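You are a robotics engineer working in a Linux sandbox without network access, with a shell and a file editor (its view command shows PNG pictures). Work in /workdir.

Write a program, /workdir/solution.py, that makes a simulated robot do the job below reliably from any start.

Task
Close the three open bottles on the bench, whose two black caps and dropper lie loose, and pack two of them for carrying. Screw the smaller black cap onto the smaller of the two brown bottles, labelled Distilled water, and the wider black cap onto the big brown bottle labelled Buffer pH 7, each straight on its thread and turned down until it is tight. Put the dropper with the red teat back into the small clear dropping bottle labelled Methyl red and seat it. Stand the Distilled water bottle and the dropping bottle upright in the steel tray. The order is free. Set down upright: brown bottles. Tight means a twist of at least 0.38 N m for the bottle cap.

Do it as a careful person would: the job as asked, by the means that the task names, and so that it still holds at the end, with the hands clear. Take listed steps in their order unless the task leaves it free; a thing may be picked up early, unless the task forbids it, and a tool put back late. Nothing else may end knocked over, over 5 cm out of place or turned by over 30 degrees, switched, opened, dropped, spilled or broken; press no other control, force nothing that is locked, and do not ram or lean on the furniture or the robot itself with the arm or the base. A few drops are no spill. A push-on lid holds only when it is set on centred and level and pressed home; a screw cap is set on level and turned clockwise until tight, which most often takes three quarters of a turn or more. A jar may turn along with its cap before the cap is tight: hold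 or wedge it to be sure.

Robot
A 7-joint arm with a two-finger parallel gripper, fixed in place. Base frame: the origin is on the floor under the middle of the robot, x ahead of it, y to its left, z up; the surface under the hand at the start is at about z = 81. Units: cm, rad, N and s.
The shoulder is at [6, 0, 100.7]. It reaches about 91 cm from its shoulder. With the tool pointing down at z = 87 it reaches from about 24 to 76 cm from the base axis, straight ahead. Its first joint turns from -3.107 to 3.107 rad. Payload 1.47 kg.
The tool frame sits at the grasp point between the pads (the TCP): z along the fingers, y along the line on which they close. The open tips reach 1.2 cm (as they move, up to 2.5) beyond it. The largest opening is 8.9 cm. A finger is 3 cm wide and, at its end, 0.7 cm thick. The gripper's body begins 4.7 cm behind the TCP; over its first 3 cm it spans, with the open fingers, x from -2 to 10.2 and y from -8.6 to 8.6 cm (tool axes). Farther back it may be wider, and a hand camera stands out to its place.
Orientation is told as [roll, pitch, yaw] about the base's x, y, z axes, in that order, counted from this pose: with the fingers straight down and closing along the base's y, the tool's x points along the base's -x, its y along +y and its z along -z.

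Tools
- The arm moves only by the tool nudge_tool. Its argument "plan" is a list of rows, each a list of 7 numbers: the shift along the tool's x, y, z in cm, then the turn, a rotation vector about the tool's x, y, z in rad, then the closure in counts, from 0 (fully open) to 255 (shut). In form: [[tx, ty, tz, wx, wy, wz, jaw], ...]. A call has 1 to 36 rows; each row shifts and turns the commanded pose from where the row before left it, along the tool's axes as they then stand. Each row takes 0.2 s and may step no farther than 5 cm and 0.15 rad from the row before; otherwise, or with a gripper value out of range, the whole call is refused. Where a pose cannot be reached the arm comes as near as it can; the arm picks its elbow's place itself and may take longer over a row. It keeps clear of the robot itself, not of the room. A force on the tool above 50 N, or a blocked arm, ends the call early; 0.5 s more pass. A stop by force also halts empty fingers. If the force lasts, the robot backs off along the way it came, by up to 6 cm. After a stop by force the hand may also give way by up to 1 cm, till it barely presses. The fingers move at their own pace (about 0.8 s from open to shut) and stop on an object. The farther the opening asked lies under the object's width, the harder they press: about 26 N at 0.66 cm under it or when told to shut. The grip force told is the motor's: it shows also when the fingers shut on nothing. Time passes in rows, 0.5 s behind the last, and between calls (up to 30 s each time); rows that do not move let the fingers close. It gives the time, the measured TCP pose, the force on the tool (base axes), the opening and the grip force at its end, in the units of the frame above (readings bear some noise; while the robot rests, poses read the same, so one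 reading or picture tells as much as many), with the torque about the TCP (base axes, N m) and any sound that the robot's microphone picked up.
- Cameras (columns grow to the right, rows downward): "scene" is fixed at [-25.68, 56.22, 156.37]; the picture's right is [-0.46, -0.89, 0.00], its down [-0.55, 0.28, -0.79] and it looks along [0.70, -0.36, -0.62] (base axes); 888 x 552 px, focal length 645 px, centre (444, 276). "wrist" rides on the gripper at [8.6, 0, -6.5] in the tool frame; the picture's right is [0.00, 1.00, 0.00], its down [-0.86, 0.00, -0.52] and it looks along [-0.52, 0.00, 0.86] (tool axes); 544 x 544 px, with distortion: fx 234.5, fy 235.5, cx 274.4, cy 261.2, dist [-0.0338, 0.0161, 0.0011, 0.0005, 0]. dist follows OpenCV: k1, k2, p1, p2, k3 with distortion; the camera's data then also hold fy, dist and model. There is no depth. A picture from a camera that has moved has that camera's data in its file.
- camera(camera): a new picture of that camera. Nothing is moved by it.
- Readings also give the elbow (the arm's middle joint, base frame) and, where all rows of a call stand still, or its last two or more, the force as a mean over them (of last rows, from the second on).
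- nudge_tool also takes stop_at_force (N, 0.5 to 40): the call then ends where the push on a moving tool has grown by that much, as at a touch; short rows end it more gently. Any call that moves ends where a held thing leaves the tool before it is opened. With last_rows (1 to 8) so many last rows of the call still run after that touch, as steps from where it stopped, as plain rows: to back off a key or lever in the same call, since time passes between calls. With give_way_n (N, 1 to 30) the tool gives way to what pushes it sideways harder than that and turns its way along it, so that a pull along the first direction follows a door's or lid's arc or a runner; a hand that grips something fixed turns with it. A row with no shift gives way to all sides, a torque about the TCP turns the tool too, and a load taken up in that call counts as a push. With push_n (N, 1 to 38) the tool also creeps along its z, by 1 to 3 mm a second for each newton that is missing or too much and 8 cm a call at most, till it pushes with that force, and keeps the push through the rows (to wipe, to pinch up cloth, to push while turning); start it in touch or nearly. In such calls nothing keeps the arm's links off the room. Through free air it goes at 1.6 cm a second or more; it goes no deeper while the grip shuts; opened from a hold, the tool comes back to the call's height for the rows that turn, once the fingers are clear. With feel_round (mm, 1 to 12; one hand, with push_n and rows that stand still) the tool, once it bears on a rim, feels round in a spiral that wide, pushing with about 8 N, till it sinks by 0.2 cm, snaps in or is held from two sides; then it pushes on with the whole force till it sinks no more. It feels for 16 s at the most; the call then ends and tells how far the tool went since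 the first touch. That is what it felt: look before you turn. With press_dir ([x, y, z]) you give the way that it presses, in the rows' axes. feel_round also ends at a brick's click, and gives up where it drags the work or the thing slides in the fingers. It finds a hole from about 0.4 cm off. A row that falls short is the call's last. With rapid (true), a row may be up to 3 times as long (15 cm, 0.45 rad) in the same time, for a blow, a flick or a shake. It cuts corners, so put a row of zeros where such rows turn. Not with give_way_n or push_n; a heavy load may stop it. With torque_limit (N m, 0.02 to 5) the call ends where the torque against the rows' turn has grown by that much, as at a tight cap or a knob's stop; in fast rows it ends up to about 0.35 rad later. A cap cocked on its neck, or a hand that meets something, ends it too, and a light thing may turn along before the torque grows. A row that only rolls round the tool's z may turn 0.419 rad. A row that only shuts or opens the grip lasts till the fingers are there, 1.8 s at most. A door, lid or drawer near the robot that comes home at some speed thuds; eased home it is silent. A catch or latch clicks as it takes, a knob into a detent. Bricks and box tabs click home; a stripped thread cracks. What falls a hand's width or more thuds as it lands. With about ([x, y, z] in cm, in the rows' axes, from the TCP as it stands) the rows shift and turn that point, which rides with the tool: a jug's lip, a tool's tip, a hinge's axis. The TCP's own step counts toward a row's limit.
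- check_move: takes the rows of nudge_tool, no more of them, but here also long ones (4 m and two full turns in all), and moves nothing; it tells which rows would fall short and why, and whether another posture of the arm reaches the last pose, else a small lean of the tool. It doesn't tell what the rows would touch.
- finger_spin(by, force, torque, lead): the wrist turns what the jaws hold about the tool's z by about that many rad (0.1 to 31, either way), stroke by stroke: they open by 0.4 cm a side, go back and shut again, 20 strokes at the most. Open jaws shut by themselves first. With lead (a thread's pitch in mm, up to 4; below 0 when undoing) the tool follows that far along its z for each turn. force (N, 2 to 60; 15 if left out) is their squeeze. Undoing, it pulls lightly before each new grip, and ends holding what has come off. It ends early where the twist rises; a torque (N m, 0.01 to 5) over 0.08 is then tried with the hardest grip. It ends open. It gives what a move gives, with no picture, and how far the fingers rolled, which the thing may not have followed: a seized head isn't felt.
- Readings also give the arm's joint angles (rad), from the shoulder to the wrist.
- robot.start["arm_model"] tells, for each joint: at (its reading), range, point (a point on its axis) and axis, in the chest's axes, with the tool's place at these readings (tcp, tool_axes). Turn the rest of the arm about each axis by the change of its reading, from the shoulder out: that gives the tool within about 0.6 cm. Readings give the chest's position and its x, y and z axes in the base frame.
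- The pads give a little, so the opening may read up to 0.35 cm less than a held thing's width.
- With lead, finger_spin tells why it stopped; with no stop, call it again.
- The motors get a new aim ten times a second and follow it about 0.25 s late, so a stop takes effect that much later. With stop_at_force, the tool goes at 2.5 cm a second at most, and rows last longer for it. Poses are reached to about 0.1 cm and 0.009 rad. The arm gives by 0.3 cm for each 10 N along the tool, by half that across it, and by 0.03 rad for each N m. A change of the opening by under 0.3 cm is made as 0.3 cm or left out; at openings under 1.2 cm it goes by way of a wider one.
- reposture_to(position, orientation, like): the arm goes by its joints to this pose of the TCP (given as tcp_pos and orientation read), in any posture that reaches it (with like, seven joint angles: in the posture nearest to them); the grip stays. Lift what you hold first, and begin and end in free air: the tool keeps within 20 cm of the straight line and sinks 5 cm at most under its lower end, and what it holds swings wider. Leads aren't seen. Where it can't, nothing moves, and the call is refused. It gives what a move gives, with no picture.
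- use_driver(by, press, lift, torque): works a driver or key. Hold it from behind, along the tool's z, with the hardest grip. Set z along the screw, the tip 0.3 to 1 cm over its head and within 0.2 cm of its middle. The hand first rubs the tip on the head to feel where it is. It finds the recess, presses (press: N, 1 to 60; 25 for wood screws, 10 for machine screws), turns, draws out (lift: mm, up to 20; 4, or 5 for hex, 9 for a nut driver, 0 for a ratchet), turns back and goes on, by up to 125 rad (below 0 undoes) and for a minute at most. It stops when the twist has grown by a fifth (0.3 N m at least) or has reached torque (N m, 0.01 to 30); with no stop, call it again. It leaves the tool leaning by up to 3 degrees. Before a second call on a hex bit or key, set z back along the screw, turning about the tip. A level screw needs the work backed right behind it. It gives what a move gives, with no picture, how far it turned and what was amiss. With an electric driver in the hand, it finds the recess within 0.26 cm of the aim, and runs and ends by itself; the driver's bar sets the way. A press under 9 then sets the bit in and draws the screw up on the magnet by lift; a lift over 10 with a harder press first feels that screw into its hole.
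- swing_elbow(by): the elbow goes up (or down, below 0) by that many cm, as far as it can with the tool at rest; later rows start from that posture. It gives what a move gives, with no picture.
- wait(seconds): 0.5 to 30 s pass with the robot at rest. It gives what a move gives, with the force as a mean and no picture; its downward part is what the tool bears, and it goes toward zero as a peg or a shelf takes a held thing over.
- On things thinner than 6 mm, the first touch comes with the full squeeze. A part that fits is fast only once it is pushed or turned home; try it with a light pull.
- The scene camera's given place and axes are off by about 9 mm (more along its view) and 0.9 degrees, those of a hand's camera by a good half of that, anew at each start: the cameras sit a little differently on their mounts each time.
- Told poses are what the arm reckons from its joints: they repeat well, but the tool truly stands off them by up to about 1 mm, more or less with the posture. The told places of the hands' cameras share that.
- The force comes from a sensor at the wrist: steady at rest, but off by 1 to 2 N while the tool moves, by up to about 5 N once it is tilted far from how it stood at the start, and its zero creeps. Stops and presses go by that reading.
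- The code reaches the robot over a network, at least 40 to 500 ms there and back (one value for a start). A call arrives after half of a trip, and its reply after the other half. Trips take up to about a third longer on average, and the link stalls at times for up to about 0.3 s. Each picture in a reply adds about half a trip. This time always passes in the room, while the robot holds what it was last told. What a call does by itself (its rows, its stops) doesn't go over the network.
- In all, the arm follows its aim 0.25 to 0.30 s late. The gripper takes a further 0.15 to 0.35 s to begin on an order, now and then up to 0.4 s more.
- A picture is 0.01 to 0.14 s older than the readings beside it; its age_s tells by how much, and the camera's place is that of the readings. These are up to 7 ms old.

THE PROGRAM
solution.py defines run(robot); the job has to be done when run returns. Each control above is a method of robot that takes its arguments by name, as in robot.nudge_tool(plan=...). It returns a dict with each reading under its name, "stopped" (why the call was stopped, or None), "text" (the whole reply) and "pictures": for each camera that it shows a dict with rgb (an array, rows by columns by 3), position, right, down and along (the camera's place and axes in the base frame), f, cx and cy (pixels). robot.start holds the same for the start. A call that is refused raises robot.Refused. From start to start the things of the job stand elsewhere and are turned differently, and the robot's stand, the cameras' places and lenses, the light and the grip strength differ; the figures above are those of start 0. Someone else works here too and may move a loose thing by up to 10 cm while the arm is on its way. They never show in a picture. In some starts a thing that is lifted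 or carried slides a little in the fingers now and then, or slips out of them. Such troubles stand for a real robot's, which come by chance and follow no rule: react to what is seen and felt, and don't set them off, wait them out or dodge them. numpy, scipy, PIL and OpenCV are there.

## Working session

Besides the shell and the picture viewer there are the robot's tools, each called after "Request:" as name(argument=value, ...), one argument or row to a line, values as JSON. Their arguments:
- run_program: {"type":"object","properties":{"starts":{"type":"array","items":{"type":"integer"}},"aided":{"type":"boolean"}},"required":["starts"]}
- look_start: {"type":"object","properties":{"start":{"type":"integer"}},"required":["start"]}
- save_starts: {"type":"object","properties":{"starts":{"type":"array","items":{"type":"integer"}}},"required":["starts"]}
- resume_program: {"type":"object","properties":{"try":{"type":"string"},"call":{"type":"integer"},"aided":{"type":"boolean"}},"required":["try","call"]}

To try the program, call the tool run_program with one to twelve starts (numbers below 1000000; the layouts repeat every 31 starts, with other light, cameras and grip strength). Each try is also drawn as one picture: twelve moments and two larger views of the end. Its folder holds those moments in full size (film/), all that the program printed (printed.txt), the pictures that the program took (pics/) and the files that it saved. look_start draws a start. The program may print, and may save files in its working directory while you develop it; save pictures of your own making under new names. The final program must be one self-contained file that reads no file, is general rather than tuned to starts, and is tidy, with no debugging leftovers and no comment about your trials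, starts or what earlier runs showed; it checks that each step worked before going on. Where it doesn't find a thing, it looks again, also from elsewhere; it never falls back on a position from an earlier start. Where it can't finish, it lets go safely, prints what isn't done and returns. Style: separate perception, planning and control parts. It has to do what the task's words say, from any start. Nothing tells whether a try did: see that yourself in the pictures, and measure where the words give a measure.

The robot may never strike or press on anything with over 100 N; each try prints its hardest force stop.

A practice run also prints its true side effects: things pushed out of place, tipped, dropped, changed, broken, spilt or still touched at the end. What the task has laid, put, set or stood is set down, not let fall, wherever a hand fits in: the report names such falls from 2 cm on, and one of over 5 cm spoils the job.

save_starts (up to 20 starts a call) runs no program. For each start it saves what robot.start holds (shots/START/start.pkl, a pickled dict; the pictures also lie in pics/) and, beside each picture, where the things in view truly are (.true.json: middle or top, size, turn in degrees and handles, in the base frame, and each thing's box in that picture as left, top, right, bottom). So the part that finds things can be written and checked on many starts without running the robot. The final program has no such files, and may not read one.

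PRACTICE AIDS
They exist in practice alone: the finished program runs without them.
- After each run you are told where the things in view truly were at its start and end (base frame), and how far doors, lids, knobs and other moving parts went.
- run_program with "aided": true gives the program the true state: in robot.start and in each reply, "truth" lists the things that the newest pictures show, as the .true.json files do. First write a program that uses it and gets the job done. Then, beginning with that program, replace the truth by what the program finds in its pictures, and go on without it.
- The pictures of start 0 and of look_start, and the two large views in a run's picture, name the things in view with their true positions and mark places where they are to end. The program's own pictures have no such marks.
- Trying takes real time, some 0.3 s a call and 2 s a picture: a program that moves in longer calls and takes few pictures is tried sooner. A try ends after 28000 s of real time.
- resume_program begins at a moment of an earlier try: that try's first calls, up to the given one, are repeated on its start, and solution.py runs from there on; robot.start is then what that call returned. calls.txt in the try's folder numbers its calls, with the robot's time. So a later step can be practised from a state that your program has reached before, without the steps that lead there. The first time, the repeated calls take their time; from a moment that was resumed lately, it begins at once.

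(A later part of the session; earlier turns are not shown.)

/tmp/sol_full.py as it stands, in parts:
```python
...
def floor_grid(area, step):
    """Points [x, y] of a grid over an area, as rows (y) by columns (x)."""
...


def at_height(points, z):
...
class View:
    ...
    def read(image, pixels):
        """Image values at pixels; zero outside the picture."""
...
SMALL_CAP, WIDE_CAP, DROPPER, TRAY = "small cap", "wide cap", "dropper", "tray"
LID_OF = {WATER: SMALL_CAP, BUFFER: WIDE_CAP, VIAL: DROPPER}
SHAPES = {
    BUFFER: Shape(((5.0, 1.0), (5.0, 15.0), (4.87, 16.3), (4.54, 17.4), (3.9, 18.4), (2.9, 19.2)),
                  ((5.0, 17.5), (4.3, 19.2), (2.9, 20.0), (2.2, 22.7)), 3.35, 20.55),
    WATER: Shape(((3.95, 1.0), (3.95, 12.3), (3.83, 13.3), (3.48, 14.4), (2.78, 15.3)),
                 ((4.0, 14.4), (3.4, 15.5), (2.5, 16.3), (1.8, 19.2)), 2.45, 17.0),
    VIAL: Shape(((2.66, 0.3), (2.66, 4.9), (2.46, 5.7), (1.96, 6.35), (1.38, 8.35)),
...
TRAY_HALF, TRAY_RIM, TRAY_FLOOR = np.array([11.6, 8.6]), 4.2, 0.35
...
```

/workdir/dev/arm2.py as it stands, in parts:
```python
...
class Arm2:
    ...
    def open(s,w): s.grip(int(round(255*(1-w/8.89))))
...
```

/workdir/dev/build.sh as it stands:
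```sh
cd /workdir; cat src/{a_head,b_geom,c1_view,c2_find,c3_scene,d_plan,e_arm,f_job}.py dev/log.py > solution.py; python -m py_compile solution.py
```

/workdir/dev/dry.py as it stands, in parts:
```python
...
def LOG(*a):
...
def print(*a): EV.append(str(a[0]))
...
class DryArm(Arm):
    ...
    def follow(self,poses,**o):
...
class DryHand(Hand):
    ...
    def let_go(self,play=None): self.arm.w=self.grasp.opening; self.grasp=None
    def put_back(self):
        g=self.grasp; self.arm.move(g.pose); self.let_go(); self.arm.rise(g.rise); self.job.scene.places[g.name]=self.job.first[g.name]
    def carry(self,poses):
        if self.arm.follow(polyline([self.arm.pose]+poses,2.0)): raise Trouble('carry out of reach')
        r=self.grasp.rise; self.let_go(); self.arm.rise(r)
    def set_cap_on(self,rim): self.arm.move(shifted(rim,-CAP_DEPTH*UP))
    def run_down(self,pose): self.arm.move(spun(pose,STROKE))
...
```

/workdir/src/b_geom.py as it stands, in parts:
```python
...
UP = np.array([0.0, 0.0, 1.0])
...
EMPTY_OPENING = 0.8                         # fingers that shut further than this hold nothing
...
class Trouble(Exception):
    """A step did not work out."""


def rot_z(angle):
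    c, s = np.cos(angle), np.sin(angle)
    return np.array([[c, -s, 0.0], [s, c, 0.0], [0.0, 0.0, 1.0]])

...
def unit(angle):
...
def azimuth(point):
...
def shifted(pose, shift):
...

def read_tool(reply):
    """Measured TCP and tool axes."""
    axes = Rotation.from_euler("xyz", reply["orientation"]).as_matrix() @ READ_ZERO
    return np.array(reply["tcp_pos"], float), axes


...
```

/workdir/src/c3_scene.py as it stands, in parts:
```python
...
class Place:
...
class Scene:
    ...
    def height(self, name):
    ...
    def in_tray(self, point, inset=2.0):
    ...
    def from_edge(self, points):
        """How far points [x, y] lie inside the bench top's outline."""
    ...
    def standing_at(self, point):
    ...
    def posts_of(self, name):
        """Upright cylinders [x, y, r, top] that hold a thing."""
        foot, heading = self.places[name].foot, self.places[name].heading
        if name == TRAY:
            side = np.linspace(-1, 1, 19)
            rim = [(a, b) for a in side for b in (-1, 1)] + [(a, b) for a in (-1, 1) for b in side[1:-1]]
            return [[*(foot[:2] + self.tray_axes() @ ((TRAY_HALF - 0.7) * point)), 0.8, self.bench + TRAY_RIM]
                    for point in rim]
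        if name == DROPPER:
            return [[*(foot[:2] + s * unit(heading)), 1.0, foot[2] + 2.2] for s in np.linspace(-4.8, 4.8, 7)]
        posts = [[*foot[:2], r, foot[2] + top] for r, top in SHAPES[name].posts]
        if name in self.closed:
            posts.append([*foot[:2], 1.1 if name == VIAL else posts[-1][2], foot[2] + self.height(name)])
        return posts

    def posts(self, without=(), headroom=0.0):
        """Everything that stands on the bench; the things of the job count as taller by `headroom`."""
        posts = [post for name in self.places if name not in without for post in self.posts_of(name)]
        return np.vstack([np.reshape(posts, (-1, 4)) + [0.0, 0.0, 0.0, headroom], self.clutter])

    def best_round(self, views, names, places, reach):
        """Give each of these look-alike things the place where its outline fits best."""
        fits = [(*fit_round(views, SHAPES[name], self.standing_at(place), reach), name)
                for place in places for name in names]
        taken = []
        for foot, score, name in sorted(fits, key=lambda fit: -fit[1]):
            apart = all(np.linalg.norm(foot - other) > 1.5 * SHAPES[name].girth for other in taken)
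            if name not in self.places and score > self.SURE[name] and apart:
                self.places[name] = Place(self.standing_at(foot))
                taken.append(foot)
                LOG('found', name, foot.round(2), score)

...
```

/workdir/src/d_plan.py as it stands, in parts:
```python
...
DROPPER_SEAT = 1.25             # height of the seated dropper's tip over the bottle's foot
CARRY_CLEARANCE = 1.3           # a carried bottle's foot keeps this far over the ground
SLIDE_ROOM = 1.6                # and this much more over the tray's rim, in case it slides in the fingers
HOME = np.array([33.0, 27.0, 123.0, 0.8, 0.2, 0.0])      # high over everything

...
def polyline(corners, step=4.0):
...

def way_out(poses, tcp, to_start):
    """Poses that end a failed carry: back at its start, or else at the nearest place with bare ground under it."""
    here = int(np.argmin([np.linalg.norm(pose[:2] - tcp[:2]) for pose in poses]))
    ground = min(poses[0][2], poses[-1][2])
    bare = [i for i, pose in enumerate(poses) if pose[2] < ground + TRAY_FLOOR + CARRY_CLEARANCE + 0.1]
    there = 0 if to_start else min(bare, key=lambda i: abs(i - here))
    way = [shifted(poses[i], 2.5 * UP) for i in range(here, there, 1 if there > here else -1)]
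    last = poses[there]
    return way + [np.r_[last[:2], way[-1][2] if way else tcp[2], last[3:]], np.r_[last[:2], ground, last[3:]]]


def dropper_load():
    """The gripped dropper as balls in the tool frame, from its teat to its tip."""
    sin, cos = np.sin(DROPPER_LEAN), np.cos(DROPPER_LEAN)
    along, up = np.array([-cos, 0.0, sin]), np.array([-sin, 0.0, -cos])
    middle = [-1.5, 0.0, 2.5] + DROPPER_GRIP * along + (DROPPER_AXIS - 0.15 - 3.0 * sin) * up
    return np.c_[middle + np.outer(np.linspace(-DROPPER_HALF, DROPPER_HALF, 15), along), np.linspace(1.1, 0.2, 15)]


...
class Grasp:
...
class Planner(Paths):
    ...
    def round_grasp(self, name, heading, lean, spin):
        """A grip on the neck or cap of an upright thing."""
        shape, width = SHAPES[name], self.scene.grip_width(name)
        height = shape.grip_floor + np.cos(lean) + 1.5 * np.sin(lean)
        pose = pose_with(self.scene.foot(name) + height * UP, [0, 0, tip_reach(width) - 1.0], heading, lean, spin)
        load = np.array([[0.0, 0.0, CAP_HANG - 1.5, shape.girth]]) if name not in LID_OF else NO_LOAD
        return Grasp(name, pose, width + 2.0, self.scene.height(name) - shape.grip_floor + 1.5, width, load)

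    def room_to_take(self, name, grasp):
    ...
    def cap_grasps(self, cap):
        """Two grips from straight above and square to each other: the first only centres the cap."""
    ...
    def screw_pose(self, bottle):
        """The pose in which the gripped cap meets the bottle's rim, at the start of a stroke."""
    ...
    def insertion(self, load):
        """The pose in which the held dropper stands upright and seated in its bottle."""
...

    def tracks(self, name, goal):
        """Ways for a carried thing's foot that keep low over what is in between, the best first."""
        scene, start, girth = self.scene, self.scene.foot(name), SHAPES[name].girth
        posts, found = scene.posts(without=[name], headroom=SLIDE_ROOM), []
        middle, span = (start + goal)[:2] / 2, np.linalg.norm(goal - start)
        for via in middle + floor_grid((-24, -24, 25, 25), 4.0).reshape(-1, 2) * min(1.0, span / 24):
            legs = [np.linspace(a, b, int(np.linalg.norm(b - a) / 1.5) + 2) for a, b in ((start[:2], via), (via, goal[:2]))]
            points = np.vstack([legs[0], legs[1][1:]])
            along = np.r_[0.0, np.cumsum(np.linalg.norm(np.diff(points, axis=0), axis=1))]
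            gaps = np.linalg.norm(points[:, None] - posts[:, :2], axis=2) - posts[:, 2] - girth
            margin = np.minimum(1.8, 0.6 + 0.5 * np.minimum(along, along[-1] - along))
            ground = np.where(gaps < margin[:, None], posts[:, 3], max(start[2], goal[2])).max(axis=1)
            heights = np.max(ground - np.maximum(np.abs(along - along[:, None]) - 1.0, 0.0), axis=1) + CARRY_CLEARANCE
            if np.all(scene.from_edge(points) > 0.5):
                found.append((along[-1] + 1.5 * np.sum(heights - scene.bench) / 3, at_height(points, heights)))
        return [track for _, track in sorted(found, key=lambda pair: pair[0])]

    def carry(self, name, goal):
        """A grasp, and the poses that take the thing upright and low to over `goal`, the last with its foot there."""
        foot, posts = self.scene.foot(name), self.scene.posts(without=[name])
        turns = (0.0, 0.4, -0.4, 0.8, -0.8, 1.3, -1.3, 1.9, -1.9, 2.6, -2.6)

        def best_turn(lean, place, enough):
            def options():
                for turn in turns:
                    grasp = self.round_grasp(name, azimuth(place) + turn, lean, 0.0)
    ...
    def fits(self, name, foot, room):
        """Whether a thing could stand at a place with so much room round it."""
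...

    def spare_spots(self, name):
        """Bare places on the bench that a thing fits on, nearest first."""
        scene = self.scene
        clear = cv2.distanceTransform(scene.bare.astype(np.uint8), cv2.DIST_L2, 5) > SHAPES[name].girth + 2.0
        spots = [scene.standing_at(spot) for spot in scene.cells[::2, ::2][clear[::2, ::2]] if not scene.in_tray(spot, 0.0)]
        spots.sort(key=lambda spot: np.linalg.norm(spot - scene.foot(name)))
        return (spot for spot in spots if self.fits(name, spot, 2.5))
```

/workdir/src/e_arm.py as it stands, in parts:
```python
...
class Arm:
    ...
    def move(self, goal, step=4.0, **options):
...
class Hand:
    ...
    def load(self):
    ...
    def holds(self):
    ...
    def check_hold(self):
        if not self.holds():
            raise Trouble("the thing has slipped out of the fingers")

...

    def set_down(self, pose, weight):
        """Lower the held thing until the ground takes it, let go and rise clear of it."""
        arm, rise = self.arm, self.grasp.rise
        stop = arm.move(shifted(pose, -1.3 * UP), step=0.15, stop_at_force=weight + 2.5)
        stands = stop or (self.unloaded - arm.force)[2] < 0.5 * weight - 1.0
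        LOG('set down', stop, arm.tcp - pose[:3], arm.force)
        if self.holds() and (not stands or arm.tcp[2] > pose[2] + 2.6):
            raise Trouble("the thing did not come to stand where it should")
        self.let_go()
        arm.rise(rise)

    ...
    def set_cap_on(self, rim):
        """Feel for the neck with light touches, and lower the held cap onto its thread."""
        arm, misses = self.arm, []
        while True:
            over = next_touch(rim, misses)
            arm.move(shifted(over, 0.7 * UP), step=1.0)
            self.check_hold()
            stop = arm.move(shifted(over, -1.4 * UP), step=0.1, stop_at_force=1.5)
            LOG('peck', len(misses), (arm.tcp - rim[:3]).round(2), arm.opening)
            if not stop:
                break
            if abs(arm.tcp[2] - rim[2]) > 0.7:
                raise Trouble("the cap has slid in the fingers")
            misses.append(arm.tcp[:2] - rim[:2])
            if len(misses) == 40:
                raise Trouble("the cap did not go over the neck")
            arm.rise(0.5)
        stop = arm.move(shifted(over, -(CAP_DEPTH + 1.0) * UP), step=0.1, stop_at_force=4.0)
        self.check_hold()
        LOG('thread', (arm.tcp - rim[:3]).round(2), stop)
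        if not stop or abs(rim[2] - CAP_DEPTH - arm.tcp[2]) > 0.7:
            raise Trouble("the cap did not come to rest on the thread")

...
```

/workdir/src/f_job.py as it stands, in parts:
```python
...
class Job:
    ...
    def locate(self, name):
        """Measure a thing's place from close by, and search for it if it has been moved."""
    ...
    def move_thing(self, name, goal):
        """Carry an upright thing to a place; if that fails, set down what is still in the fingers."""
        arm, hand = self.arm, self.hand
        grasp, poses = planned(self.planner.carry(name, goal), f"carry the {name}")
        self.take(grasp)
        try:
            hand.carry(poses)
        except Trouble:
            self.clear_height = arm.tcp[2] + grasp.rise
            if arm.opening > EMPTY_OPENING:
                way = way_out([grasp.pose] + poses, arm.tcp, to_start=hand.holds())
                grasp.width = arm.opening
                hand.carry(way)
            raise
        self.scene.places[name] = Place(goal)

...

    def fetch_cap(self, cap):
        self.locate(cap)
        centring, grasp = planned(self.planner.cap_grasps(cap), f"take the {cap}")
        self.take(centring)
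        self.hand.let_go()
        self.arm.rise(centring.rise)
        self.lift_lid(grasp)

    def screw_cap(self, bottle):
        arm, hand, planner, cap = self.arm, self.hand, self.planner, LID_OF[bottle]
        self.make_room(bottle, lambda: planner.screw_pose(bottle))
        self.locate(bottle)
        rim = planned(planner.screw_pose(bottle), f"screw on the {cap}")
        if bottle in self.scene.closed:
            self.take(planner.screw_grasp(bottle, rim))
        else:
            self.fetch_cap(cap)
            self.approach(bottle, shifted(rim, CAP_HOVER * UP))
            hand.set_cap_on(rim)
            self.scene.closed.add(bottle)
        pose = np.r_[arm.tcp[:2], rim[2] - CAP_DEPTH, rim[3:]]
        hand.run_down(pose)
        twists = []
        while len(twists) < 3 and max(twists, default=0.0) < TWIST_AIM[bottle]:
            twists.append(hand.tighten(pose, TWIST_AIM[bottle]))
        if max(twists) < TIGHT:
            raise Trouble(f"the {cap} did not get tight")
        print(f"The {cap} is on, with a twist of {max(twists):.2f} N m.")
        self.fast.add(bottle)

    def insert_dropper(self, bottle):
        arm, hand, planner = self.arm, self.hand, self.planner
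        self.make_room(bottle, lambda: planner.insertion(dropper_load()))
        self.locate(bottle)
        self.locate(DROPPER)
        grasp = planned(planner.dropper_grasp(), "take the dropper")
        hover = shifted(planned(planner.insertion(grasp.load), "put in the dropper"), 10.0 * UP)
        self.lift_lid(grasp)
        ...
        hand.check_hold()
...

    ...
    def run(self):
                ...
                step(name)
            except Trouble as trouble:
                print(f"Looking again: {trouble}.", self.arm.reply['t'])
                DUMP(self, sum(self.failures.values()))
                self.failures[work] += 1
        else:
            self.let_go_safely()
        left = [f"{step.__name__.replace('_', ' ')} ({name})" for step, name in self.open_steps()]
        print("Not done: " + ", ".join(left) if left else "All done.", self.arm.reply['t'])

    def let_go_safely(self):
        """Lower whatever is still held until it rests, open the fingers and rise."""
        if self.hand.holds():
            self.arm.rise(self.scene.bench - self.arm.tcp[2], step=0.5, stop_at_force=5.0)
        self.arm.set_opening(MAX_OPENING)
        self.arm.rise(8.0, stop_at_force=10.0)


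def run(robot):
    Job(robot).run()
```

```bash
cd /workdir && for s in 345 355; do sed -n '/== insert_dropper/,$p' runs/042_start$s/log.txt | grep -v "^go\|^  \|^<run\|Traceback\|^found [tBDws]" | head -24 | cut -c1-150; echo; done; python - <<'E'
# first-survey positions against the saved start truth of the same layout
import glob,re,json,numpy as np
def truth(s):
    T={}
    for c in ('scene','wrist'):
        for t in json.load(open(f'/workdir/shots/{s}/pics/000_{c}.true.json'))['things']:
            T[t['name']+str(t['size'][0])]=np.array(t.get('centre',t.get('top')))[:2]
    return T
for f in sorted(glob.glob('/workdir/runs/04[0268]*/log.txt')):
    s=int(re.search(r'start(\d+)',f)[1])%31; T=truth(s); tr=T['steel tray17.0']; u=np.array([-1,1])/2**.5
    ref={'tray':tr,'Buffer bottle':T['reagent bottle10.0'],'Distilled water bottle':T['reagent bottle8.0'],'dropping bottle':T['dropping bottle5.1'],'small cap':tr-4.1*u,'wide cap':tr+4.9*u}
    seen={}
    for l in open(f):
        m=re.match(r'found (.*?) \[\s*([-\d.]+)\s+([-\d.]+)',l)
        if m and m[1] in ref and m[1] not in seen: seen[m[1]]=np.array([float(m[2]),float(m[3])])-ref[m[1]]
    bad={k:v.round(1) for k,v in seen.items() if np.linalg.norm(v)>1}
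    if bad: print(f[14:26],bad)
E
```

```text
== insert_dropper dropping bottle 909.0
measure dropping bottle 3 [63.68 49.85] [0.  0.1] 0.16
measure dropper 3 [27.25 41.4 ] [ 0.05 -0.  ] 0.88
measure dropper 1 [27.45 41.65] [0.2  0.25] 0.88
took 1.43 21.1
inward [7.99 8.   6.02] [ 4.47 15.67]
held dropper -0.0 -0.05 0.37
vial below 0.0
Looking again: the dropping bottle is no longer where it was. 978.6

put back [0.12 0.1  0.1 ] [ 0.7 -0.1  0.2]
found dropping bottle [61.8  44.2  81.03] 0.39
found dropper [27.2  41.45] 0.79 0.87
== insert_dropper dropping bottle 1038.3
measure dropping bottle 3 [61.8  44.15] [ 0.   -0.05] 0.38
measure dropper 3 [27.2  41.45] [-0. -0.] 0.88
measure dropper 1 [27.45 41.7 ] [0.25 0.25] 0.88
took 1.43 20.2
inward [7.93 8.05 5.99] [ 4.47 15.67]
held dropper 0.18 -0.3 0.03
Looking again: the dropper hangs askew in the fingers. 1111.8

put back [0.04 0.02 0.87] [ 0.8 -0.4  0.2]
found dropping bottle [61.8  44.2  81.03] 0.38

== insert_dropper dropping bottle 1619.9
measure dropping bottle 3 [62.92 36.83] [0. 0.] 0.14
measure dropper 3 [20.25 34.35] [ 0.   -0.05] 0.91
measure dropper 1 [20.45 34.6 ] [0.2  0.25] 0.89
Looking again: the fingers met something on their way down. 1667.6

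found dropping bottle [57.88 39.18 81.1 ] 0.4
found dropper [20.25 34.4 ] 0.78 0.7
== insert_dropper dropping bottle 1702.9
measure dropping bottle 3 [57.93 39.13] [ 0.05 -0.05] 0.37
measure dropper 3 [20.25 34.35] [ 0.   -0.05] 0.91
measure dropper 1 [20.45 34.6 ] [0.2  0.25] 0.88
Looking again: the fingers met something on their way down. 1750.7

found dropping bottle [57.85 39.15 81.1 ] 0.4
found dropper [20.25 34.4 ] 0.78 0.68
== insert_dropper dropping bottle 1786.8
measure dropping bottle 3 [57.9  39.15] [0.05 0.  ] 0.37
measure dropper 3 [20.25 34.35] [ 0.   -0.05] 0.91
measure dropper 1 [20.45 34.6 ] [0.2  0.25] 0.88
Looking again: the fingers met something on their way down. 1835.4

found dropping bottle [57.88 39.15 81.1 ] 0.4
found dropper [20.25 34.4 ] 0.78 0.69
```

```bash
cd /workdir && python - <<'E'
import glob,re,numpy as np,collections
D=collections.defaultdict(list)
for f in sorted(glob.glob('runs/0[34]*/log.txt')):
    step=''
    for l in open(f):
        if l.startswith('=='): step=' '.join(l.split()[1:3])
        m=re.match(r'set down .*?\[\s*([-\d.]+)\s+([-\d.]+)\s+([-\d.]+)\s*\]',l)
        if m: D[step].append(float(m[3]))
        m=re.match(r'thread \[\s*([-\d.]+)\s+([-\d.]+)\s+([-\d.]+)\s*\]',l)
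        if m: D['thread'].append(float(m[3]))
        m=re.match(r'held dropper ([-\d.]+)',l)
        if m: D['swing'].append(float(m[1]))
for k,v in D.items(): print(k,len(v),np.sort(v).round(1)[[0,1,2]],np.sort(v).round(2)[-12:])
E
```

```text
thread 99 [-2.6 -2.6 -2.5] [-2.13 -2.12 -2.12 -2.12 -2.11 -2.1  -2.1  -2.09 -2.07 -2.06 -0.96 -0.83]
pack Distilled 61 [-0.  0.  0.] [1.67 1.8  1.84 1.86 1.97 1.99 2.74 2.77 2.86 2.89 2.91 2.93]
swing 55 [-0.1 -0.  -0. ] [0.03 0.05 0.08 0.1  0.13 0.16 0.18 0.2  0.25 0.3  0.34 0.35]
insert_dropper dropping 3 [-0. -0.  0.] [-0.05 -0.04  0.04]
pack dropping 51 [-0.1 -0.1 -0.1] [0.06 0.1  0.11 0.12 0.16 0.19 0.26 0.36 0.52 2.66 2.68 2.71]
screw_cap Buffer 18 [-0.2 -0.2 -0.1] [-0.01 -0.01  0.03  0.04  0.05  0.06  0.06  0.07  0.08  0.14  0.18  0.39]Traceback (most recent call last):
  File "<stdin>", line 13, in <module>
IndexError: index 1 is out of bounds for axis 0 with size 1
```

```bash
cd /workdir && for f in runs/0[34]*/log.txt; do awk -v f=$f '/^==/{step=$2" "$3} /^set down/{ if (match($0,/\[[^]]*\]/)) { s=substr($0,RSTART+1,RLENGTH-2); n=split(s,a," "); if (a[3]+0>0.45) print f, step, a[3] } }' $f; done; grep -h "^weight" runs/04*/log.txt | sort | uniq -c | sort -k3 -n | tr '\n' ';' | cut -c1-600
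```

```text
runs/030_start102/log.txt pack Distilled 1.84
runs/030_start69/log.txt pack Distilled 1.99
runs/035_start69/log.txt pack dropping 0.52
runs/042_start313/log.txt pack Distilled 1.8
runs/042_start316/log.txt pack Distilled 1.97
runs/042_start317/log.txt pack Distilled 2.86
runs/042_start317/log.txt pack Distilled 2.74
runs/042_start317/log.txt pack Distilled 2.77
runs/042_start317/log.txt pack dropping 2.71
runs/042_start317/log.txt pack dropping 2.66
runs/042_start317/log.txt pack dropping 2.68
runs/042_start355/log.txt pack Distilled 2.91
runs/042_start355/log.txt pack Distilled 2.89
runs/042_start355/log.txt pack Distilled 2.93
runs/046_start332/log.txt pack Distilled 1.67
runs/048_start337/log.txt pack Distilled 1.86
      1 weight 0.0;      2 weight 0.9;      1 weight 1.0;      6 weight 1.1;     15 weight 1.2;     10 weight 1.3;     11 weight 1.4;      3 weight 1.5;      1 weight 1.6;      1 weight 1.8;      1 weight 7.1;      1 weight 7.2;      7 weight 7.3;     10 weight 7.4;      5 weight 7.5;     10 weight 7.6;      8 weight 7.7;      6 weight 7.8;      4 weight 7.9;      2 weight 8.0;      2 weight 12.5;      1 weight 12.6;      2 weight 12.7;      4 weight 12.8;      3 weight 12.9;      1 weight 13.0;      9 weight 13.1;      1 weight 13.2;
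```

```bash
cd /workdir && cp -r src dev/src_048 && python - <<'E'
p='src/d_plan.py'; s=open(p).read()
s=s.replace('''CARRY_CLEARANCE = 1.3           # a carried bottle's foot keeps this far over the ground
SLIDE_ROOM = 1.6                # and this much more over the tray's rim, in case it slides in the fingers
''','''CARRY_CLEARANCE = 1.1           # a carried foot keeps this close over what is under it, so that a slip is no fall
''')
old=s[s.index("    def tracks("):s.index("    def carry(")]
new='''    def tracks(self, name, goal):
        """Ways for a carried thing's foot that keep low over what is in between, the best first."""
        scene, start, girth = self.scene, self.scene.foot(name), SHAPES[name].girth
        rim, others = scene.posts_of(TRAY), scene.posts(without=[name, TRAY])
        posts, berths = np.vstack([*rim, others]), np.r_[np.full(len(rim), 0.8), np.full(len(others), 1.8)]
        middle, span, found = (start + goal)[:2] / 2, np.linalg.norm(goal - start), []
        for via in middle + floor_grid((-24, -24, 25, 25), 4.0).reshape(-1, 2) * min(1.0, span / 24):
            legs = [np.linspace(a, b, int(np.linalg.norm(b - a) / 0.6) + 2) for a, b in ((start[:2], via), (via, goal[:2]))]
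            points = np.vstack([legs[0], legs[1][1:]])
            along = np.r_[0.0, np.cumsum(np.linalg.norm(np.diff(points, axis=0), axis=1))]
            gaps = np.linalg.norm(points[:, None] - posts[:, :2], axis=2) - posts[:, 2] - girth
            near = gaps < np.minimum(berths, 0.3 + 0.5 * np.minimum(along, along[-1] - along)[:, None])
            ground = np.where(near, posts[:, 3], max(start[2], goal[2])).max(axis=1)
            heights = np.max(ground - 2.0 * np.abs(along - along[:, None]), axis=1) + CARRY_CLEARANCE
            if np.all(scene.from_edge(points) > 0.5):
                found.append((along[-1] * (1 + np.mean(heights - scene.bench) / 3), at_height(points, heights)))
        return [track for _, track in sorted(found, key=lambda pair: pair[0])]

'''
s=s.replace(old,new)
s=s.replace('''        return Grasp(name, pose, width + 2.0, self.scene.height(name) - shape.grip_floor + 1.5, width, load)
''','''        opening = width + (2.0 if name in LID_OF else 1.5)
        return Grasp(name, pose, opening, self.scene.height(name) - shape.grip_floor + 1.5, width, load)
''')
open(p,'w').write(s)

p='src/c3_scene.py'; s=open(p).read()
s=s.replace('''        foot, heading = self.places[name].foot, self.places[name].heading
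''','''        foot, heading = self.foot(name), self.places[name].heading
''')
old=s[s.index("    def posts(self, without"):s.index("    def best_round")]
new='''    def posts(self, without=()):
        """Everything that stands on the bench."""
        return np.vstack([self.clutter] + [self.posts_of(name) for name in self.places if name not in without])

'''
s=s.replace(old,new)
open(p,'w').write(s)

p='src/b_geom.py'; s=open(p).read()
s=s.replace('''    """A step did not work out."""
''','''    """A step did not work out."""


class Slip(Trouble):
    """A held thing has slid in the fingers, or out of them."""
''')
open(p,'w').write(s)

p='src/e_arm.py'; s=open(p).read()
s=s.replace('''raise Trouble("the thing has slipped out of the fingers")''','''raise Slip("the thing has slipped out of the fingers")''')
s=s.replace('''raise Trouble("the cap has slid in the fingers")''','''raise Slip("the cap has slid in the fingers")''')
old=s[s.index("    def set_down("):s.index("    def put_back(")]
new='''    def set_down(self, pose):
        """Lower the held thing until the ground takes it, let go and rise clear of it."""
        arm, rise = self.arm, self.grasp.rise
        weight = max((self.unloaded - arm.rest())[2], 0.0)
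        stop = arm.move(shifted(pose, -1.3 * UP), step=0.15, stop_at_force=weight + 2.5)
        stands = stop or (self.unloaded - arm.force)[2] < 0.5 * weight - 1.0
        LOG('set down', stop, arm.tcp - pose[:3], arm.force, weight)
        if self.holds() and (not stands or arm.tcp[2] > pose[2] + 2.6):
            raise Trouble("the thing did not come to stand where it should")
        self.let_go()
        arm.rise(rise)

'''
s=s.replace(old,new)
old=s[s.index("    def carry("):s.index("    def set_cap_on(")]
new='''    def lead(self, poses):
        """Take the held thing through the poses, and a little higher each time it meets something."""
        arm = self.arm
        for extra in np.arange(5) * 0.8:
            self.check_hold()
            path = [shifted(pose, extra * UP) for pose in poses]
            if not arm.follow(polyline([arm.pose] + path, 1.0), stop_at_force=4.0):
                return
            LOG('carry stop', arm.reply['stopped'], arm.tcp, arm.force, arm.opening)
            self.check_hold()
            arm.rise(0.8)
            poses = poses[nearest_pose(poses, arm.tcp):]
        raise Trouble("the carried thing keeps meeting something")

    def carry(self, poses):
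        """Lift the held thing, take it along the poses and set it down in the last;
        before each climb, feel for the ground to tell whether the thing has slid."""
        arm, first, low = self.arm, 0, min(pose[2] for pose in poses[:-1]) + 0.05
        arm.move(poses[0], step=0.3)
        for i in range(3, len(poses) - 1):
            if poses[i][2] < low < poses[i + 1][2]:
                self.lead(poses[first:i + 1])
                if arm.move(at_level(poses[i], self.grasp.pose[2] + 0.4), step=0.15, stop_at_force=3.5):
                    LOG('slid', arm.tcp[2] - self.grasp.pose[2], arm.force)
                    raise Slip("the thing has slid in the fingers")
                first = i
        self.lead(poses[first:-1])
        self.check_hold()
        self.set_down(poses[-1])

'''
s=s.replace(old,new)
open(p,'w').write(s)

p='src/b_geom.py'; s=open(p).read()
s=s.replace('''def read_tool(reply):''','''def at_level(pose, z):
    return np.r_[pose[:2], z, pose[3:]]


def nearest_pose(poses, point):
    return int(np.argmin([np.linalg.norm(pose[:3] - point) for pose in poses]))


def read_tool(reply):''')
open(p,'w').write(s)

p='src/d_plan.py'; s=open(p).read()
old=s[s.index("def way_out("):s.index("def dropper_load")]
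new='''def way_out(poses, tcp, to_start):
    """Poses that end a failed carry: back at its start, or else at the nearest place with bare ground under it."""
    here, ground = nearest_pose(poses, tcp), min(poses[0][2], poses[-1][2])
    bare = [i for i, pose in enumerate(poses) if pose[2] < ground + TRAY_FLOOR + CARRY_CLEARANCE + 0.1]
    there = 0 if to_start else min(bare, key=lambda i: abs(i - here))
    step = 1 if there > here else -1
    way = [shifted(poses[i], 2.5 * UP) for i in range(here, there + step, step)] if there != here else []
    return way, at_level(poses[there], ground)


'''
s=s.replace(old,new)
open(p,'w').write(s)

p='src/f_job.py'; s=open(p).read()
old=s[s.index("        except Trouble:\n            self.clear_height = arm.tcp[2] + grasp.rise"):s.index("    def fetch_cap")]
new='''        except Trouble as trouble:
            self.clear_height = arm.tcp[2] + grasp.rise
            if arm.opening > EMPTY_OPENING:
                way, rest = way_out([grasp.pose] + poses, arm.tcp, to_start=not isinstance(trouble, Slip))
                grasp.width = arm.opening
                hand.lead(way)
                hand.set_down(rest)
            raise
        self.scene.places[name] = Place(goal)

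    def make_room(self, plan, *names):
        """If there is no plan as things stand, move one of these things to the nearest spot that allows one."""
        if plan() is not None:
            return
        for name in names:
            spot = self.planner.better_spot(name, plan)
            if spot is not None:
                LOG('RELOCATE', name, self.scene.foot(name), spot)
                self.locate(name)
                self.homes.setdefault(name, self.scene.foot(name))
                return self.move_thing(name, spot)

'''
s=s.replace(old,new)
s=s.replace('''    def fetch_cap(self, cap):
        self.locate(cap)
''','''    def fetch_cap(self, cap):
        self.make_room(lambda: self.planner.cap_grasps(cap), cap)
        self.locate(cap)
''')
s=s.replace("self.make_room(bottle, lambda: planner.screw_pose(bottle))","self.make_room(lambda: planner.screw_pose(bottle), bottle)")
s=s.replace('''        self.make_room(bottle, lambda: planner.insertion(dropper_load()))
''','''        self.make_room(lambda: planner.insertion(dropper_load()), bottle)
        self.make_room(planner.dropper_grasp, *LID_OF)
''')
open(p,'w').write(s)

p='src/d_plan.py'; s=open(p).read()
old=s[s.index("    def spare_spots("):]
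new='''    def allows(self, plan, name, foot):
        """Whether there would be a plan with a thing standing at another place."""
        place, self.scene.places[name] = self.scene.places[name], Place(foot)
        try:
            return plan() is not None
        finally:
            self.scene.places[name] = place

    def better_spot(self, name, plan):
        """The nearest bare place on the bench that a thing can be carried to and that allows a plan."""
        scene, foot = self.scene, self.scene.foot(name)
        clear = cv2.distanceTransform(scene.bare.astype(np.uint8), cv2.DIST_L2, 5) > SHAPES[name].girth + 2.0
        spots = [scene.standing_at(spot) for spot in scene.cells[::2, ::2][clear[::2, ::2]] if not scene.in_tray(spot, 0.0)]
        for spot in sorted(spots, key=lambda spot: np.linalg.norm(spot - foot)):
            variants = (spot + np.r_[out * unit(azimuth(spot)), 0.0] for out in (2.0, 0.0))
            if self.fits(name, spot, 2.5) and all(self.allows(plan, name, variant) for variant in variants):
                if self.carry(name, spot) is not None:
                    return spot
        return None
'''
s=s.replace(old,new)
open(p,'w').write(s)
E
sed -i 's/    def carry(self,poses):/    def lead(self,poses): self.arm.follow(poses)\n    def set_down(self,pose): self.let_go()\n    def carry(self,poses):/' dev/dry.py
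export OMP_NUM_THREADS=1; bash dev/build.sh; (for n in 100 101 104 122 124 132 136 143 151 152 153 156 159 166 167; do timeout 100 python dev/dry.py move $n $((n+1)) || echo $n timeout; done | cut -c1-330) > /tmp/a.txt & (for n in 313 335 355; do python dev/dry.py mix $n $((n+1)); done; python dev/dry.py plain 0 31) | cut -c1-300; wait; cat /tmp/a.txt
```

```text
313 Dis[72.6 16.9]r69 Buf[33.9 59.5]r66 dro[42.1 28.3]r46 {'RELOCATE Dist': 1, 'RELOCATE Buff': 1, 'All done.': 1} 10s
335 Dis[42.5 18.4]r41 Buf[30. 63.]r67 dro[34.  32.5]r43 {'RELOCATE Buff': 1, 'RELOCATE drop': 1, 'All done.': 1} 17s
355 Dis[30.4 23.3]r34 Buf[12.7 61. ]r61 dro[21.7 29.1]r33 {'RELOCATE drop': 1, 'All done.': 1} 16s
1 Dis[49.1 12.9]r45 Buf[18.7 62.3]r64 dro[33.2 36.6]r46 {'RELOCATE Buff': 1, 'All done.': 1} 8s
2 Dis[37.3 40. ]r51 Buf[19.7 73.5]r75 dro[55.1 28.7]r57 {'RELOCATE Buff': 1, 'All done.': 1} 13s
4 Dis[41.2 20.4]r41 Buf[15.8 69.7]r70 dro[63.8 49.8]r76 {'RELOCATE Buff': 1, 'All done.': 1} 13s
11 Dis[37.1 17.2]r36 Buf[23.4 63.6]r66 dro[32.6 28.8]r39 {'RELOCATE Buff': 1, 'All done.': 1} 7s
14 Dis[24.5 25.1]r31 Buf[11.6 66.8]r67 dro[62.9 36.8]r68 {'RELOCATE Buff': 1, 'All done.': 1} 8s
23 Dis[46.5 33.3]r52 Buf[31.3 64.6]r69 dro[69.4 44. ]r77 {'RELOCATE Buff': 1, 'All done.': 1} 10s
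24 Dis[49.5 22.9]r49 Buf[14.9 63.3]r64 dro[37.6 23.8]r40 {'RELOCATE Buff': 1, 'All done.': 1} 8s
100 small cap -> [52.7 44.8] r65 {'RELOCATE smal': 1, 'All done.': 1} 9s
101 Buffer bottle -> [18.1 44.2] r46 {'RELOCATE Buff': 1, 'All done.': 1} 11s
104 small cap -> [43.2 51.5] r64 {'RELOCATE smal': 1, 'RELOCATE Buff': 1, 'All done.': 1} 17s
122 wide cap -> [37.2 45.2] r55 {'RELOCATE smal': 1, 'RELOCATE wide': 1, 'All done.': 1} 15s
132 wide cap -> [48.1 58.4] r72 {'RELOCATE wide': 1, 'All done.': 1} 25s
136 wide cap -> [42.2 57.5] r68 {'RELOCATE wide': 1, 'All done.': 1} 10s
143 wide cap -> [37.6 53. ] r62 {'RELOCATE wide': 1, 'All done.': 1} 8s
151 timeout
152 small cap -> [49.9 34.6] r56 {'RELOCATE smal': 1, 'All done.': 1} 11s
153 small cap -> [45.5 44.8] r60 {'RELOCATE smal': 1, 'All done.': 1} 11s
156 wide cap -> [45.7 60.6] r72 {'RELOCATE Buff': 1, 'RELOCATE wide': 1, 'All done.': 1} 45s
159 wide cap -> [48.2 58.6] r72 {'RELOCATE Buff': 1, 'RELOCATE wide': 1, 'All done.': 1} 23s
166 wide cap -> [38.5 51.1] r61 {'RELOCATE Buff': 1, 'RELOCATE wide': 1, 'All done.': 1} 11s
167 small cap -> [42.2 47.9] r60 {'RELOCATE smal': 1, 'All done.': 1} 13s
```

```bash
cd /workdir && python - <<'E'
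p='src/d_plan.py'; s=open(p).read()
old=s[s.index("        for spot in sorted(spots, key=lambda spot: np.linalg.norm(spot - foot)):"):]
new='''        spots.sort(key=lambda spot: np.linalg.norm(spot - foot))
        good = (spot for spot in spots if self.fits(name, spot, 2.5)
                and all(self.allows(plan, name, spot + np.r_[out * unit(azimuth(spot)), 0.0]) for out in (2.0, 0.0)))
        return next((spot for spot in itertools.islice(good, 8) if self.carry(name, spot) is not None), None)
'''
s=s.replace(old,new)
open(p,'w').write(s)
E
export OMP_NUM_THREADS=1; bash dev/build.sh; for n in 151 156 132; do timeout 200 python dev/dry.py move $n $((n+1)) | cut -c1-330; done; sed -n '/^def way_out/,/^def dropper_load/p' src/d_plan.py
```

```text
151 small cap -> [53.9 45.8] r66 {'Looking again: there is no room to take the small cap.': 6, 'planned < fetch_cap < screw_cap < run': 6, 'Not done: screw cap (Distilled water bottle), pack (Distilled water bottle)': 1} 139s
156 wide cap -> [45.7 60.6] r72 {'RELOCATE Buff': 1, 'RELOCATE wide': 1, 'All done.': 1} 35s
132 wide cap -> [48.1 58.4] r72 {'RELOCATE wide': 1, 'All done.': 1} 19s
def way_out(poses, tcp, to_start):
    """Poses that end a failed carry: back at its start, or else at the nearest place with bare ground under it."""
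    here, ground = nearest_pose(poses, tcp), min(poses[0][2], poses[-1][2])
    bare = [i for i, pose in enumerate(poses) if pose[2] < ground + TRAY_FLOOR + CARRY_CLEARANCE + 0.1]
    there = 0 if to_start else min(bare, key=lambda i: abs(i - here))
    step = 1 if there > here else -1
    way = [shifted(poses[i], 2.5 * UP) for i in range(here, there + step, step)] if there != here else []
    return way, at_level(poses[there], ground)


def dropper_load():
```

Request:
run_program(
  starts=[396,376,377,378],
)

```text
start 396: the program ran to its end; ended at 939 s after 465 calls; force stops 0; side effects: none; picture: runs/049_start396/film.png
truly, at the start (base frame, cm): reagent bottle middle [49.5, 22.9, 90.6], turned 36.0 degrees; reagent bottle middle [14.9, 63.3, 92.3], turned -85.0 degrees; dropping bottle middle [37.6, 23.8, 85.2], turned -42.0 degrees; steel tray top [46.6, 55.2, 81.3], turned -45.0 degrees; dropper middle [27.3, 41.4, 82.1], turned -45.0 degrees
truly, at the end (base frame, cm): reagent bottle middle [43.6, 58.2, 91.0], turned 52.0 degrees; reagent bottle middle [15.4, 65.4, 92.3], turned -71.0 degrees; dropping bottle middle [49.2, 50.2, 85.6], turned -105.0 degrees; steel tray top [46.6, 55.2, 81.3], turned -45.0 degrees; bottle cap middle [43.6, 58.2, 99.5], turned 91.0 degrees; bottle cap middle [15.4, 65.4, 102.7], turned -118.0 degrees; dropper middle [49.2, 50.2, 88.2], turned 120.0 degrees; steel tray middle [46.6, 55.2, 83.1], turned -45.0 degrees
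truly, parts that move: end socket cover turns from 0 (shut) to 140 (open) degrees: -0 at the start, -0 to -0 on the way, -0 at the end; stirrer plate stir dial turns from 0 (shut) to 180 (open) degrees: 0 at the start, 0 to 0 on the way, 0 at the end; stirrer plate heat dial turns from 270 (shut) to 0 (open) degrees: 270 at the start, 270 to 270 on the way, 270 at the end; end cupboard right drawer slides from 0 (shut) to 360 (open) mm: 0 at the start, 0 to 0 on the way, 0 at the end
The small cap is on, with a twist of 0.46 N m.
The wide cap is on, with a twist of 0.54 N m.
All done. 938.4

start 376: the program ran to its end; ended at 824 s after 395 calls; force stops 0; side effects: none; picture: runs/049_start376/film.png
truly, at the start (base frame, cm): reagent bottle middle [41.1, 20.4, 90.6], turned 143.0 degrees; reagent bottle middle [15.8, 69.7, 92.3], turned 95.0 degrees; dropping bottle middle [63.8, 49.8, 85.2], turned 56.0 degrees; steel tray top [46.6, 55.2, 81.3], turned -45.0 degrees
truly, at the end (base frame, cm): reagent bottle middle [43.6, 58.1, 91.0], turned 143.0 degrees; reagent bottle middle [15.8, 70.0, 92.3], turned 97.0 degrees; dropping bottle middle [49.3, 50.2, 85.6], turned 87.0 degrees; steel tray top [46.6, 55.2, 81.3], turned -45.0 degrees; bottle cap middle [43.6, 58.1, 99.5], turned 114.0 degrees; dropper middle [49.3, 50.2, 88.2], turned -152.0 degrees; bottle cap middle [15.8, 70.0, 102.7], turned -120.0 degrees; steel tray middle [46.6, 55.2, 83.1], turned -45.0 degrees
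truly, parts that move: end socket cover turns from 0 (shut) to 140 (open) degrees: -0 at the start, -0 to -0 on the way, -0 at the end; stirrer plate stir dial turns from 0 (shut) to 180 (open) degrees: 0 at the start, 0 to 0 on the way, 0 at the end; stirrer plate heat dial turns from 270 (shut) to 0 (open) degrees: 270 at the start, 270 to 270 on the way, 270 at the end; end cupboard right drawer slides from 0 (shut) to 360 (open) mm: 0 at the start, 0 to 0 on the way, 0 at the end
The small cap is on, with a twist of 0.45 N m.
The wide cap is on, with a twist of 0.56 N m.
All done. 823.5

start 377: the program ran to its end; ended at 709 s after 325 calls; force stops 0; side effects: none; picture: runs/049_start377/film.png
truly, at the start (base frame, cm): reagent bottle middle [33.8, 21.6, 90.6], turned -106.0 degrees; reagent bottle middle [12.4, 61.1, 92.3], turned 124.0 degrees; dropping bottle middle [46.9, 5.4, 85.2], turned 51.0 degrees; steel tray top [46.7, 48.1, 81.3], turned -45.0 degrees; dropper middle [27.3, 34.4, 82.1], turned -45.0 degrees
truly, at the end (base frame, cm): reagent bottle middle [43.7, 51.1, 91.0], turned -107.0 degrees; reagent bottle middle [12.4, 61.1, 92.3], turned 129.0 degrees; dropping bottle middle [49.3, 42.9, 85.6], turned 14.0 degrees; bottle cap middle [43.7, 51.1, 99.5], turned 124.0 degrees; bottle cap middle [12.4, 61.1, 102.7], turned 97.0 degrees; dropper middle [49.3, 42.9, 88.2], turned 115.0 degrees; steel tray middle [46.7, 48.1, 83.1], turned -45.0 degrees
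truly, parts that move: end socket cover turns from 0 (shut) to 140 (open) degrees: -0 at the start, -0 to -0 on the way, -0 at the end; stirrer plate stir dial turns from 0 (shut) to 180 (open) degrees: 0 at the start, 0 to 0 on the way, 0 at the end; stirrer plate heat dial turns from 270 (shut) to 0 (open) degrees: 270 at the start, 270 to 270 on the way, 270 at the end; end cupboard right drawer slides from 0 (shut) to 360 (open) mm: 0 at the start, 0 to 0 on the way, 0 at the end
The small cap is on, with a twist of 0.45 N m.
The wide cap is on, with a twist of 0.58 N m.
All done. 708.9

start 378: the program ran to its end; ended at 751 s after 343 calls; force stops 0; side effects: none; picture: runs/049_start378/film.png
truly, at the start (base frame, cm): reagent bottle middle [39.9, 18.0, 90.6], turned 69.0 degrees; reagent bottle middle [14.4, 45.0, 92.3], turned 9.0 degrees; dropping bottle middle [63.6, 0.3, 85.2], turned 48.0 degrees; steel tray top [50.2, 44.6, 81.3], turned -45.0 degrees
truly, at the end (base frame, cm): reagent bottle middle [47.3, 47.6, 91.0], turned 71.0 degrees; reagent bottle middle [14.5, 44.9, 92.3], turned 10.0 degrees; dropping bottle middle [52.8, 39.5, 85.6], turned 13.0 degrees; bottle cap middle [14.5, 44.9, 102.7], turned -112.0 degrees; bottle cap middle [47.3, 47.6, 99.5], turned 123.0 degrees; dropper middle [52.8, 39.5, 88.2], turned 109.0 degrees; steel tray middle [50.2, 44.6, 83.1], turned -45.0 degrees; bath beaker middle [39.6, 70.7, 87.3], turned -75.0 degrees
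truly, parts that move: stirrer plate stir dial turns from 0 (shut) to 180 (open) degrees: 0 at the start, 0 to 0 on the way, 0 at the end; end socket cover turns from 0 (shut) to 140 (open) degrees: -0 at the start, -0 to -0 on the way, -0 at the end; stirrer plate heat dial turns from 270 (shut) to 0 (open) degrees: 270 at the start, 270 to 270 on the way, 270 at the end; end cupboard right drawer slides from 0 (shut) to 360 (open) mm: 0 at the start, 0 to 0 on the way, 0 at the end
The small cap is on, with a twist of 0.46 N m.
The wide cap is on, with a twist of 0.60 N m.
All done. 750.9
```

```bash
cd /workdir && grep "^==\|^set down\|^slid\|^carry\|RELOC" runs/049_start377/log.txt runs/049_start396/log.txt | cut -c1-190; awk '$1>440 && $1<500' runs/049_start377/trace.txt | cut -c1-215 | grep "stop_at_force\|seconds"; grep -n " 4[0-4][0-9]\.[0-9] s\| 6[0-3][0-9]\.[0-9] s" runs/049_start377/calls.txt | tr '\n' ';' | cut -c1-1800
```

```text
runs/049_start377/log.txt:== screw_cap Distilled water bottle 34.3
runs/049_start377/log.txt:== screw_cap Buffer bottle 212.6
runs/049_start377/log.txt:== pack Distilled water bottle 381.0
runs/049_start377/log.txt:set down stopped in row 12: the force on the tool changed by as much  [ 0.1  -0.01  0.13] [ 0.   0.2 -4.2] 7.7
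runs/049_start377/log.txt:== insert_dropper dropping bottle 472.5
runs/049_start377/log.txt:== pack dropping bottle 609.5
runs/049_start377/log.txt:set down stopped in row 10: the force on the tool changed by as much  [ 0.06 -0.01 -0.03] [ 0.2  0.1 -0.4] 1.2
runs/049_start396/log.txt:== screw_cap Distilled water bottle 31.9
runs/049_start396/log.txt:== screw_cap Buffer bottle 265.5
runs/049_start396/log.txt:RELOCATE Buffer bottle [14.85 63.2  81.08] [20.   58.   81.08]
runs/049_start396/log.txt:set down stopped in row 12: the force on the tool changed by as much  [0.1  0.01 0.28] [ 0.9  0.7 -8.4] 12.7
runs/049_start396/log.txt:== bring_back Buffer bottle 542.8
runs/049_start396/log.txt:set down stopped in row 15: the force on the tool changed by as much  [-0.05 -0.01  0.08] [ 0.9  1.  -7.5] 13.0
runs/049_start396/log.txt:== pack Distilled water bottle 618.5
runs/049_start396/log.txt:set down stopped in row 12: the force on the tool changed by as much  [ 0.03 -0.05  0.12] [ 0.1  0.  -3.8] 7.4
runs/049_start396/log.txt:== insert_dropper dropping bottle 717.6
runs/049_start396/log.txt:== pack dropping bottle 847.4
runs/049_start396/log.txt:set down stopped in row 10: the force on the tool changed by as much  [0.02 0.   0.01] [-0.4 -0.3  0.1] 1.1
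199:199 400.0 s nudge_tool;200:200 400.2 s camera;201:201 402.4 s nudge_tool;202:202 403.5 s swing_elbow;203:203 407.1 s nudge_tool;204:204 407.3 s camera;205:205 409.9 s nudge_tool;206:206 411.1 s wait;207:207 413.2 s nudge_tool;208:208 414.9 s nudge_tool;209:209 421.6 s nudge_tool;210:210 423.7 s nudge_tool;211:211 433.1 s nudge_tool;212:212 434.3 s wait;213:213 437.4 s nudge_tool;214:214 438.9 s nudge_tool;215:215 440.6 s nudge_tool;216:216 444.4 s nudge_tool;217:217 444.6 s camera;218:218 447.3 s nudge_tool;219:219 447.4 s camera;282:282 600.0 s nudge_tool;283:283 600.2 s camera;284:284 608.4 s nudge_tool;285:285 609.5 s nudge_tool;286:286 609.7 s camera;287:287 620.2 s nudge_tool;288:288 620.5 s camera;289:289 623.9 s nudge_tool;290:290 624.1 s camera;291:291 628.0 s nudge_tool;292:292 628.2 s camera;293:293 630.4 s nudge_tool;294:294 631.6 s swing_elbow;295:295 635.3 s nudge_tool;296:296 635.4 s camera;297:297 639.1 s nudge_tool;
```

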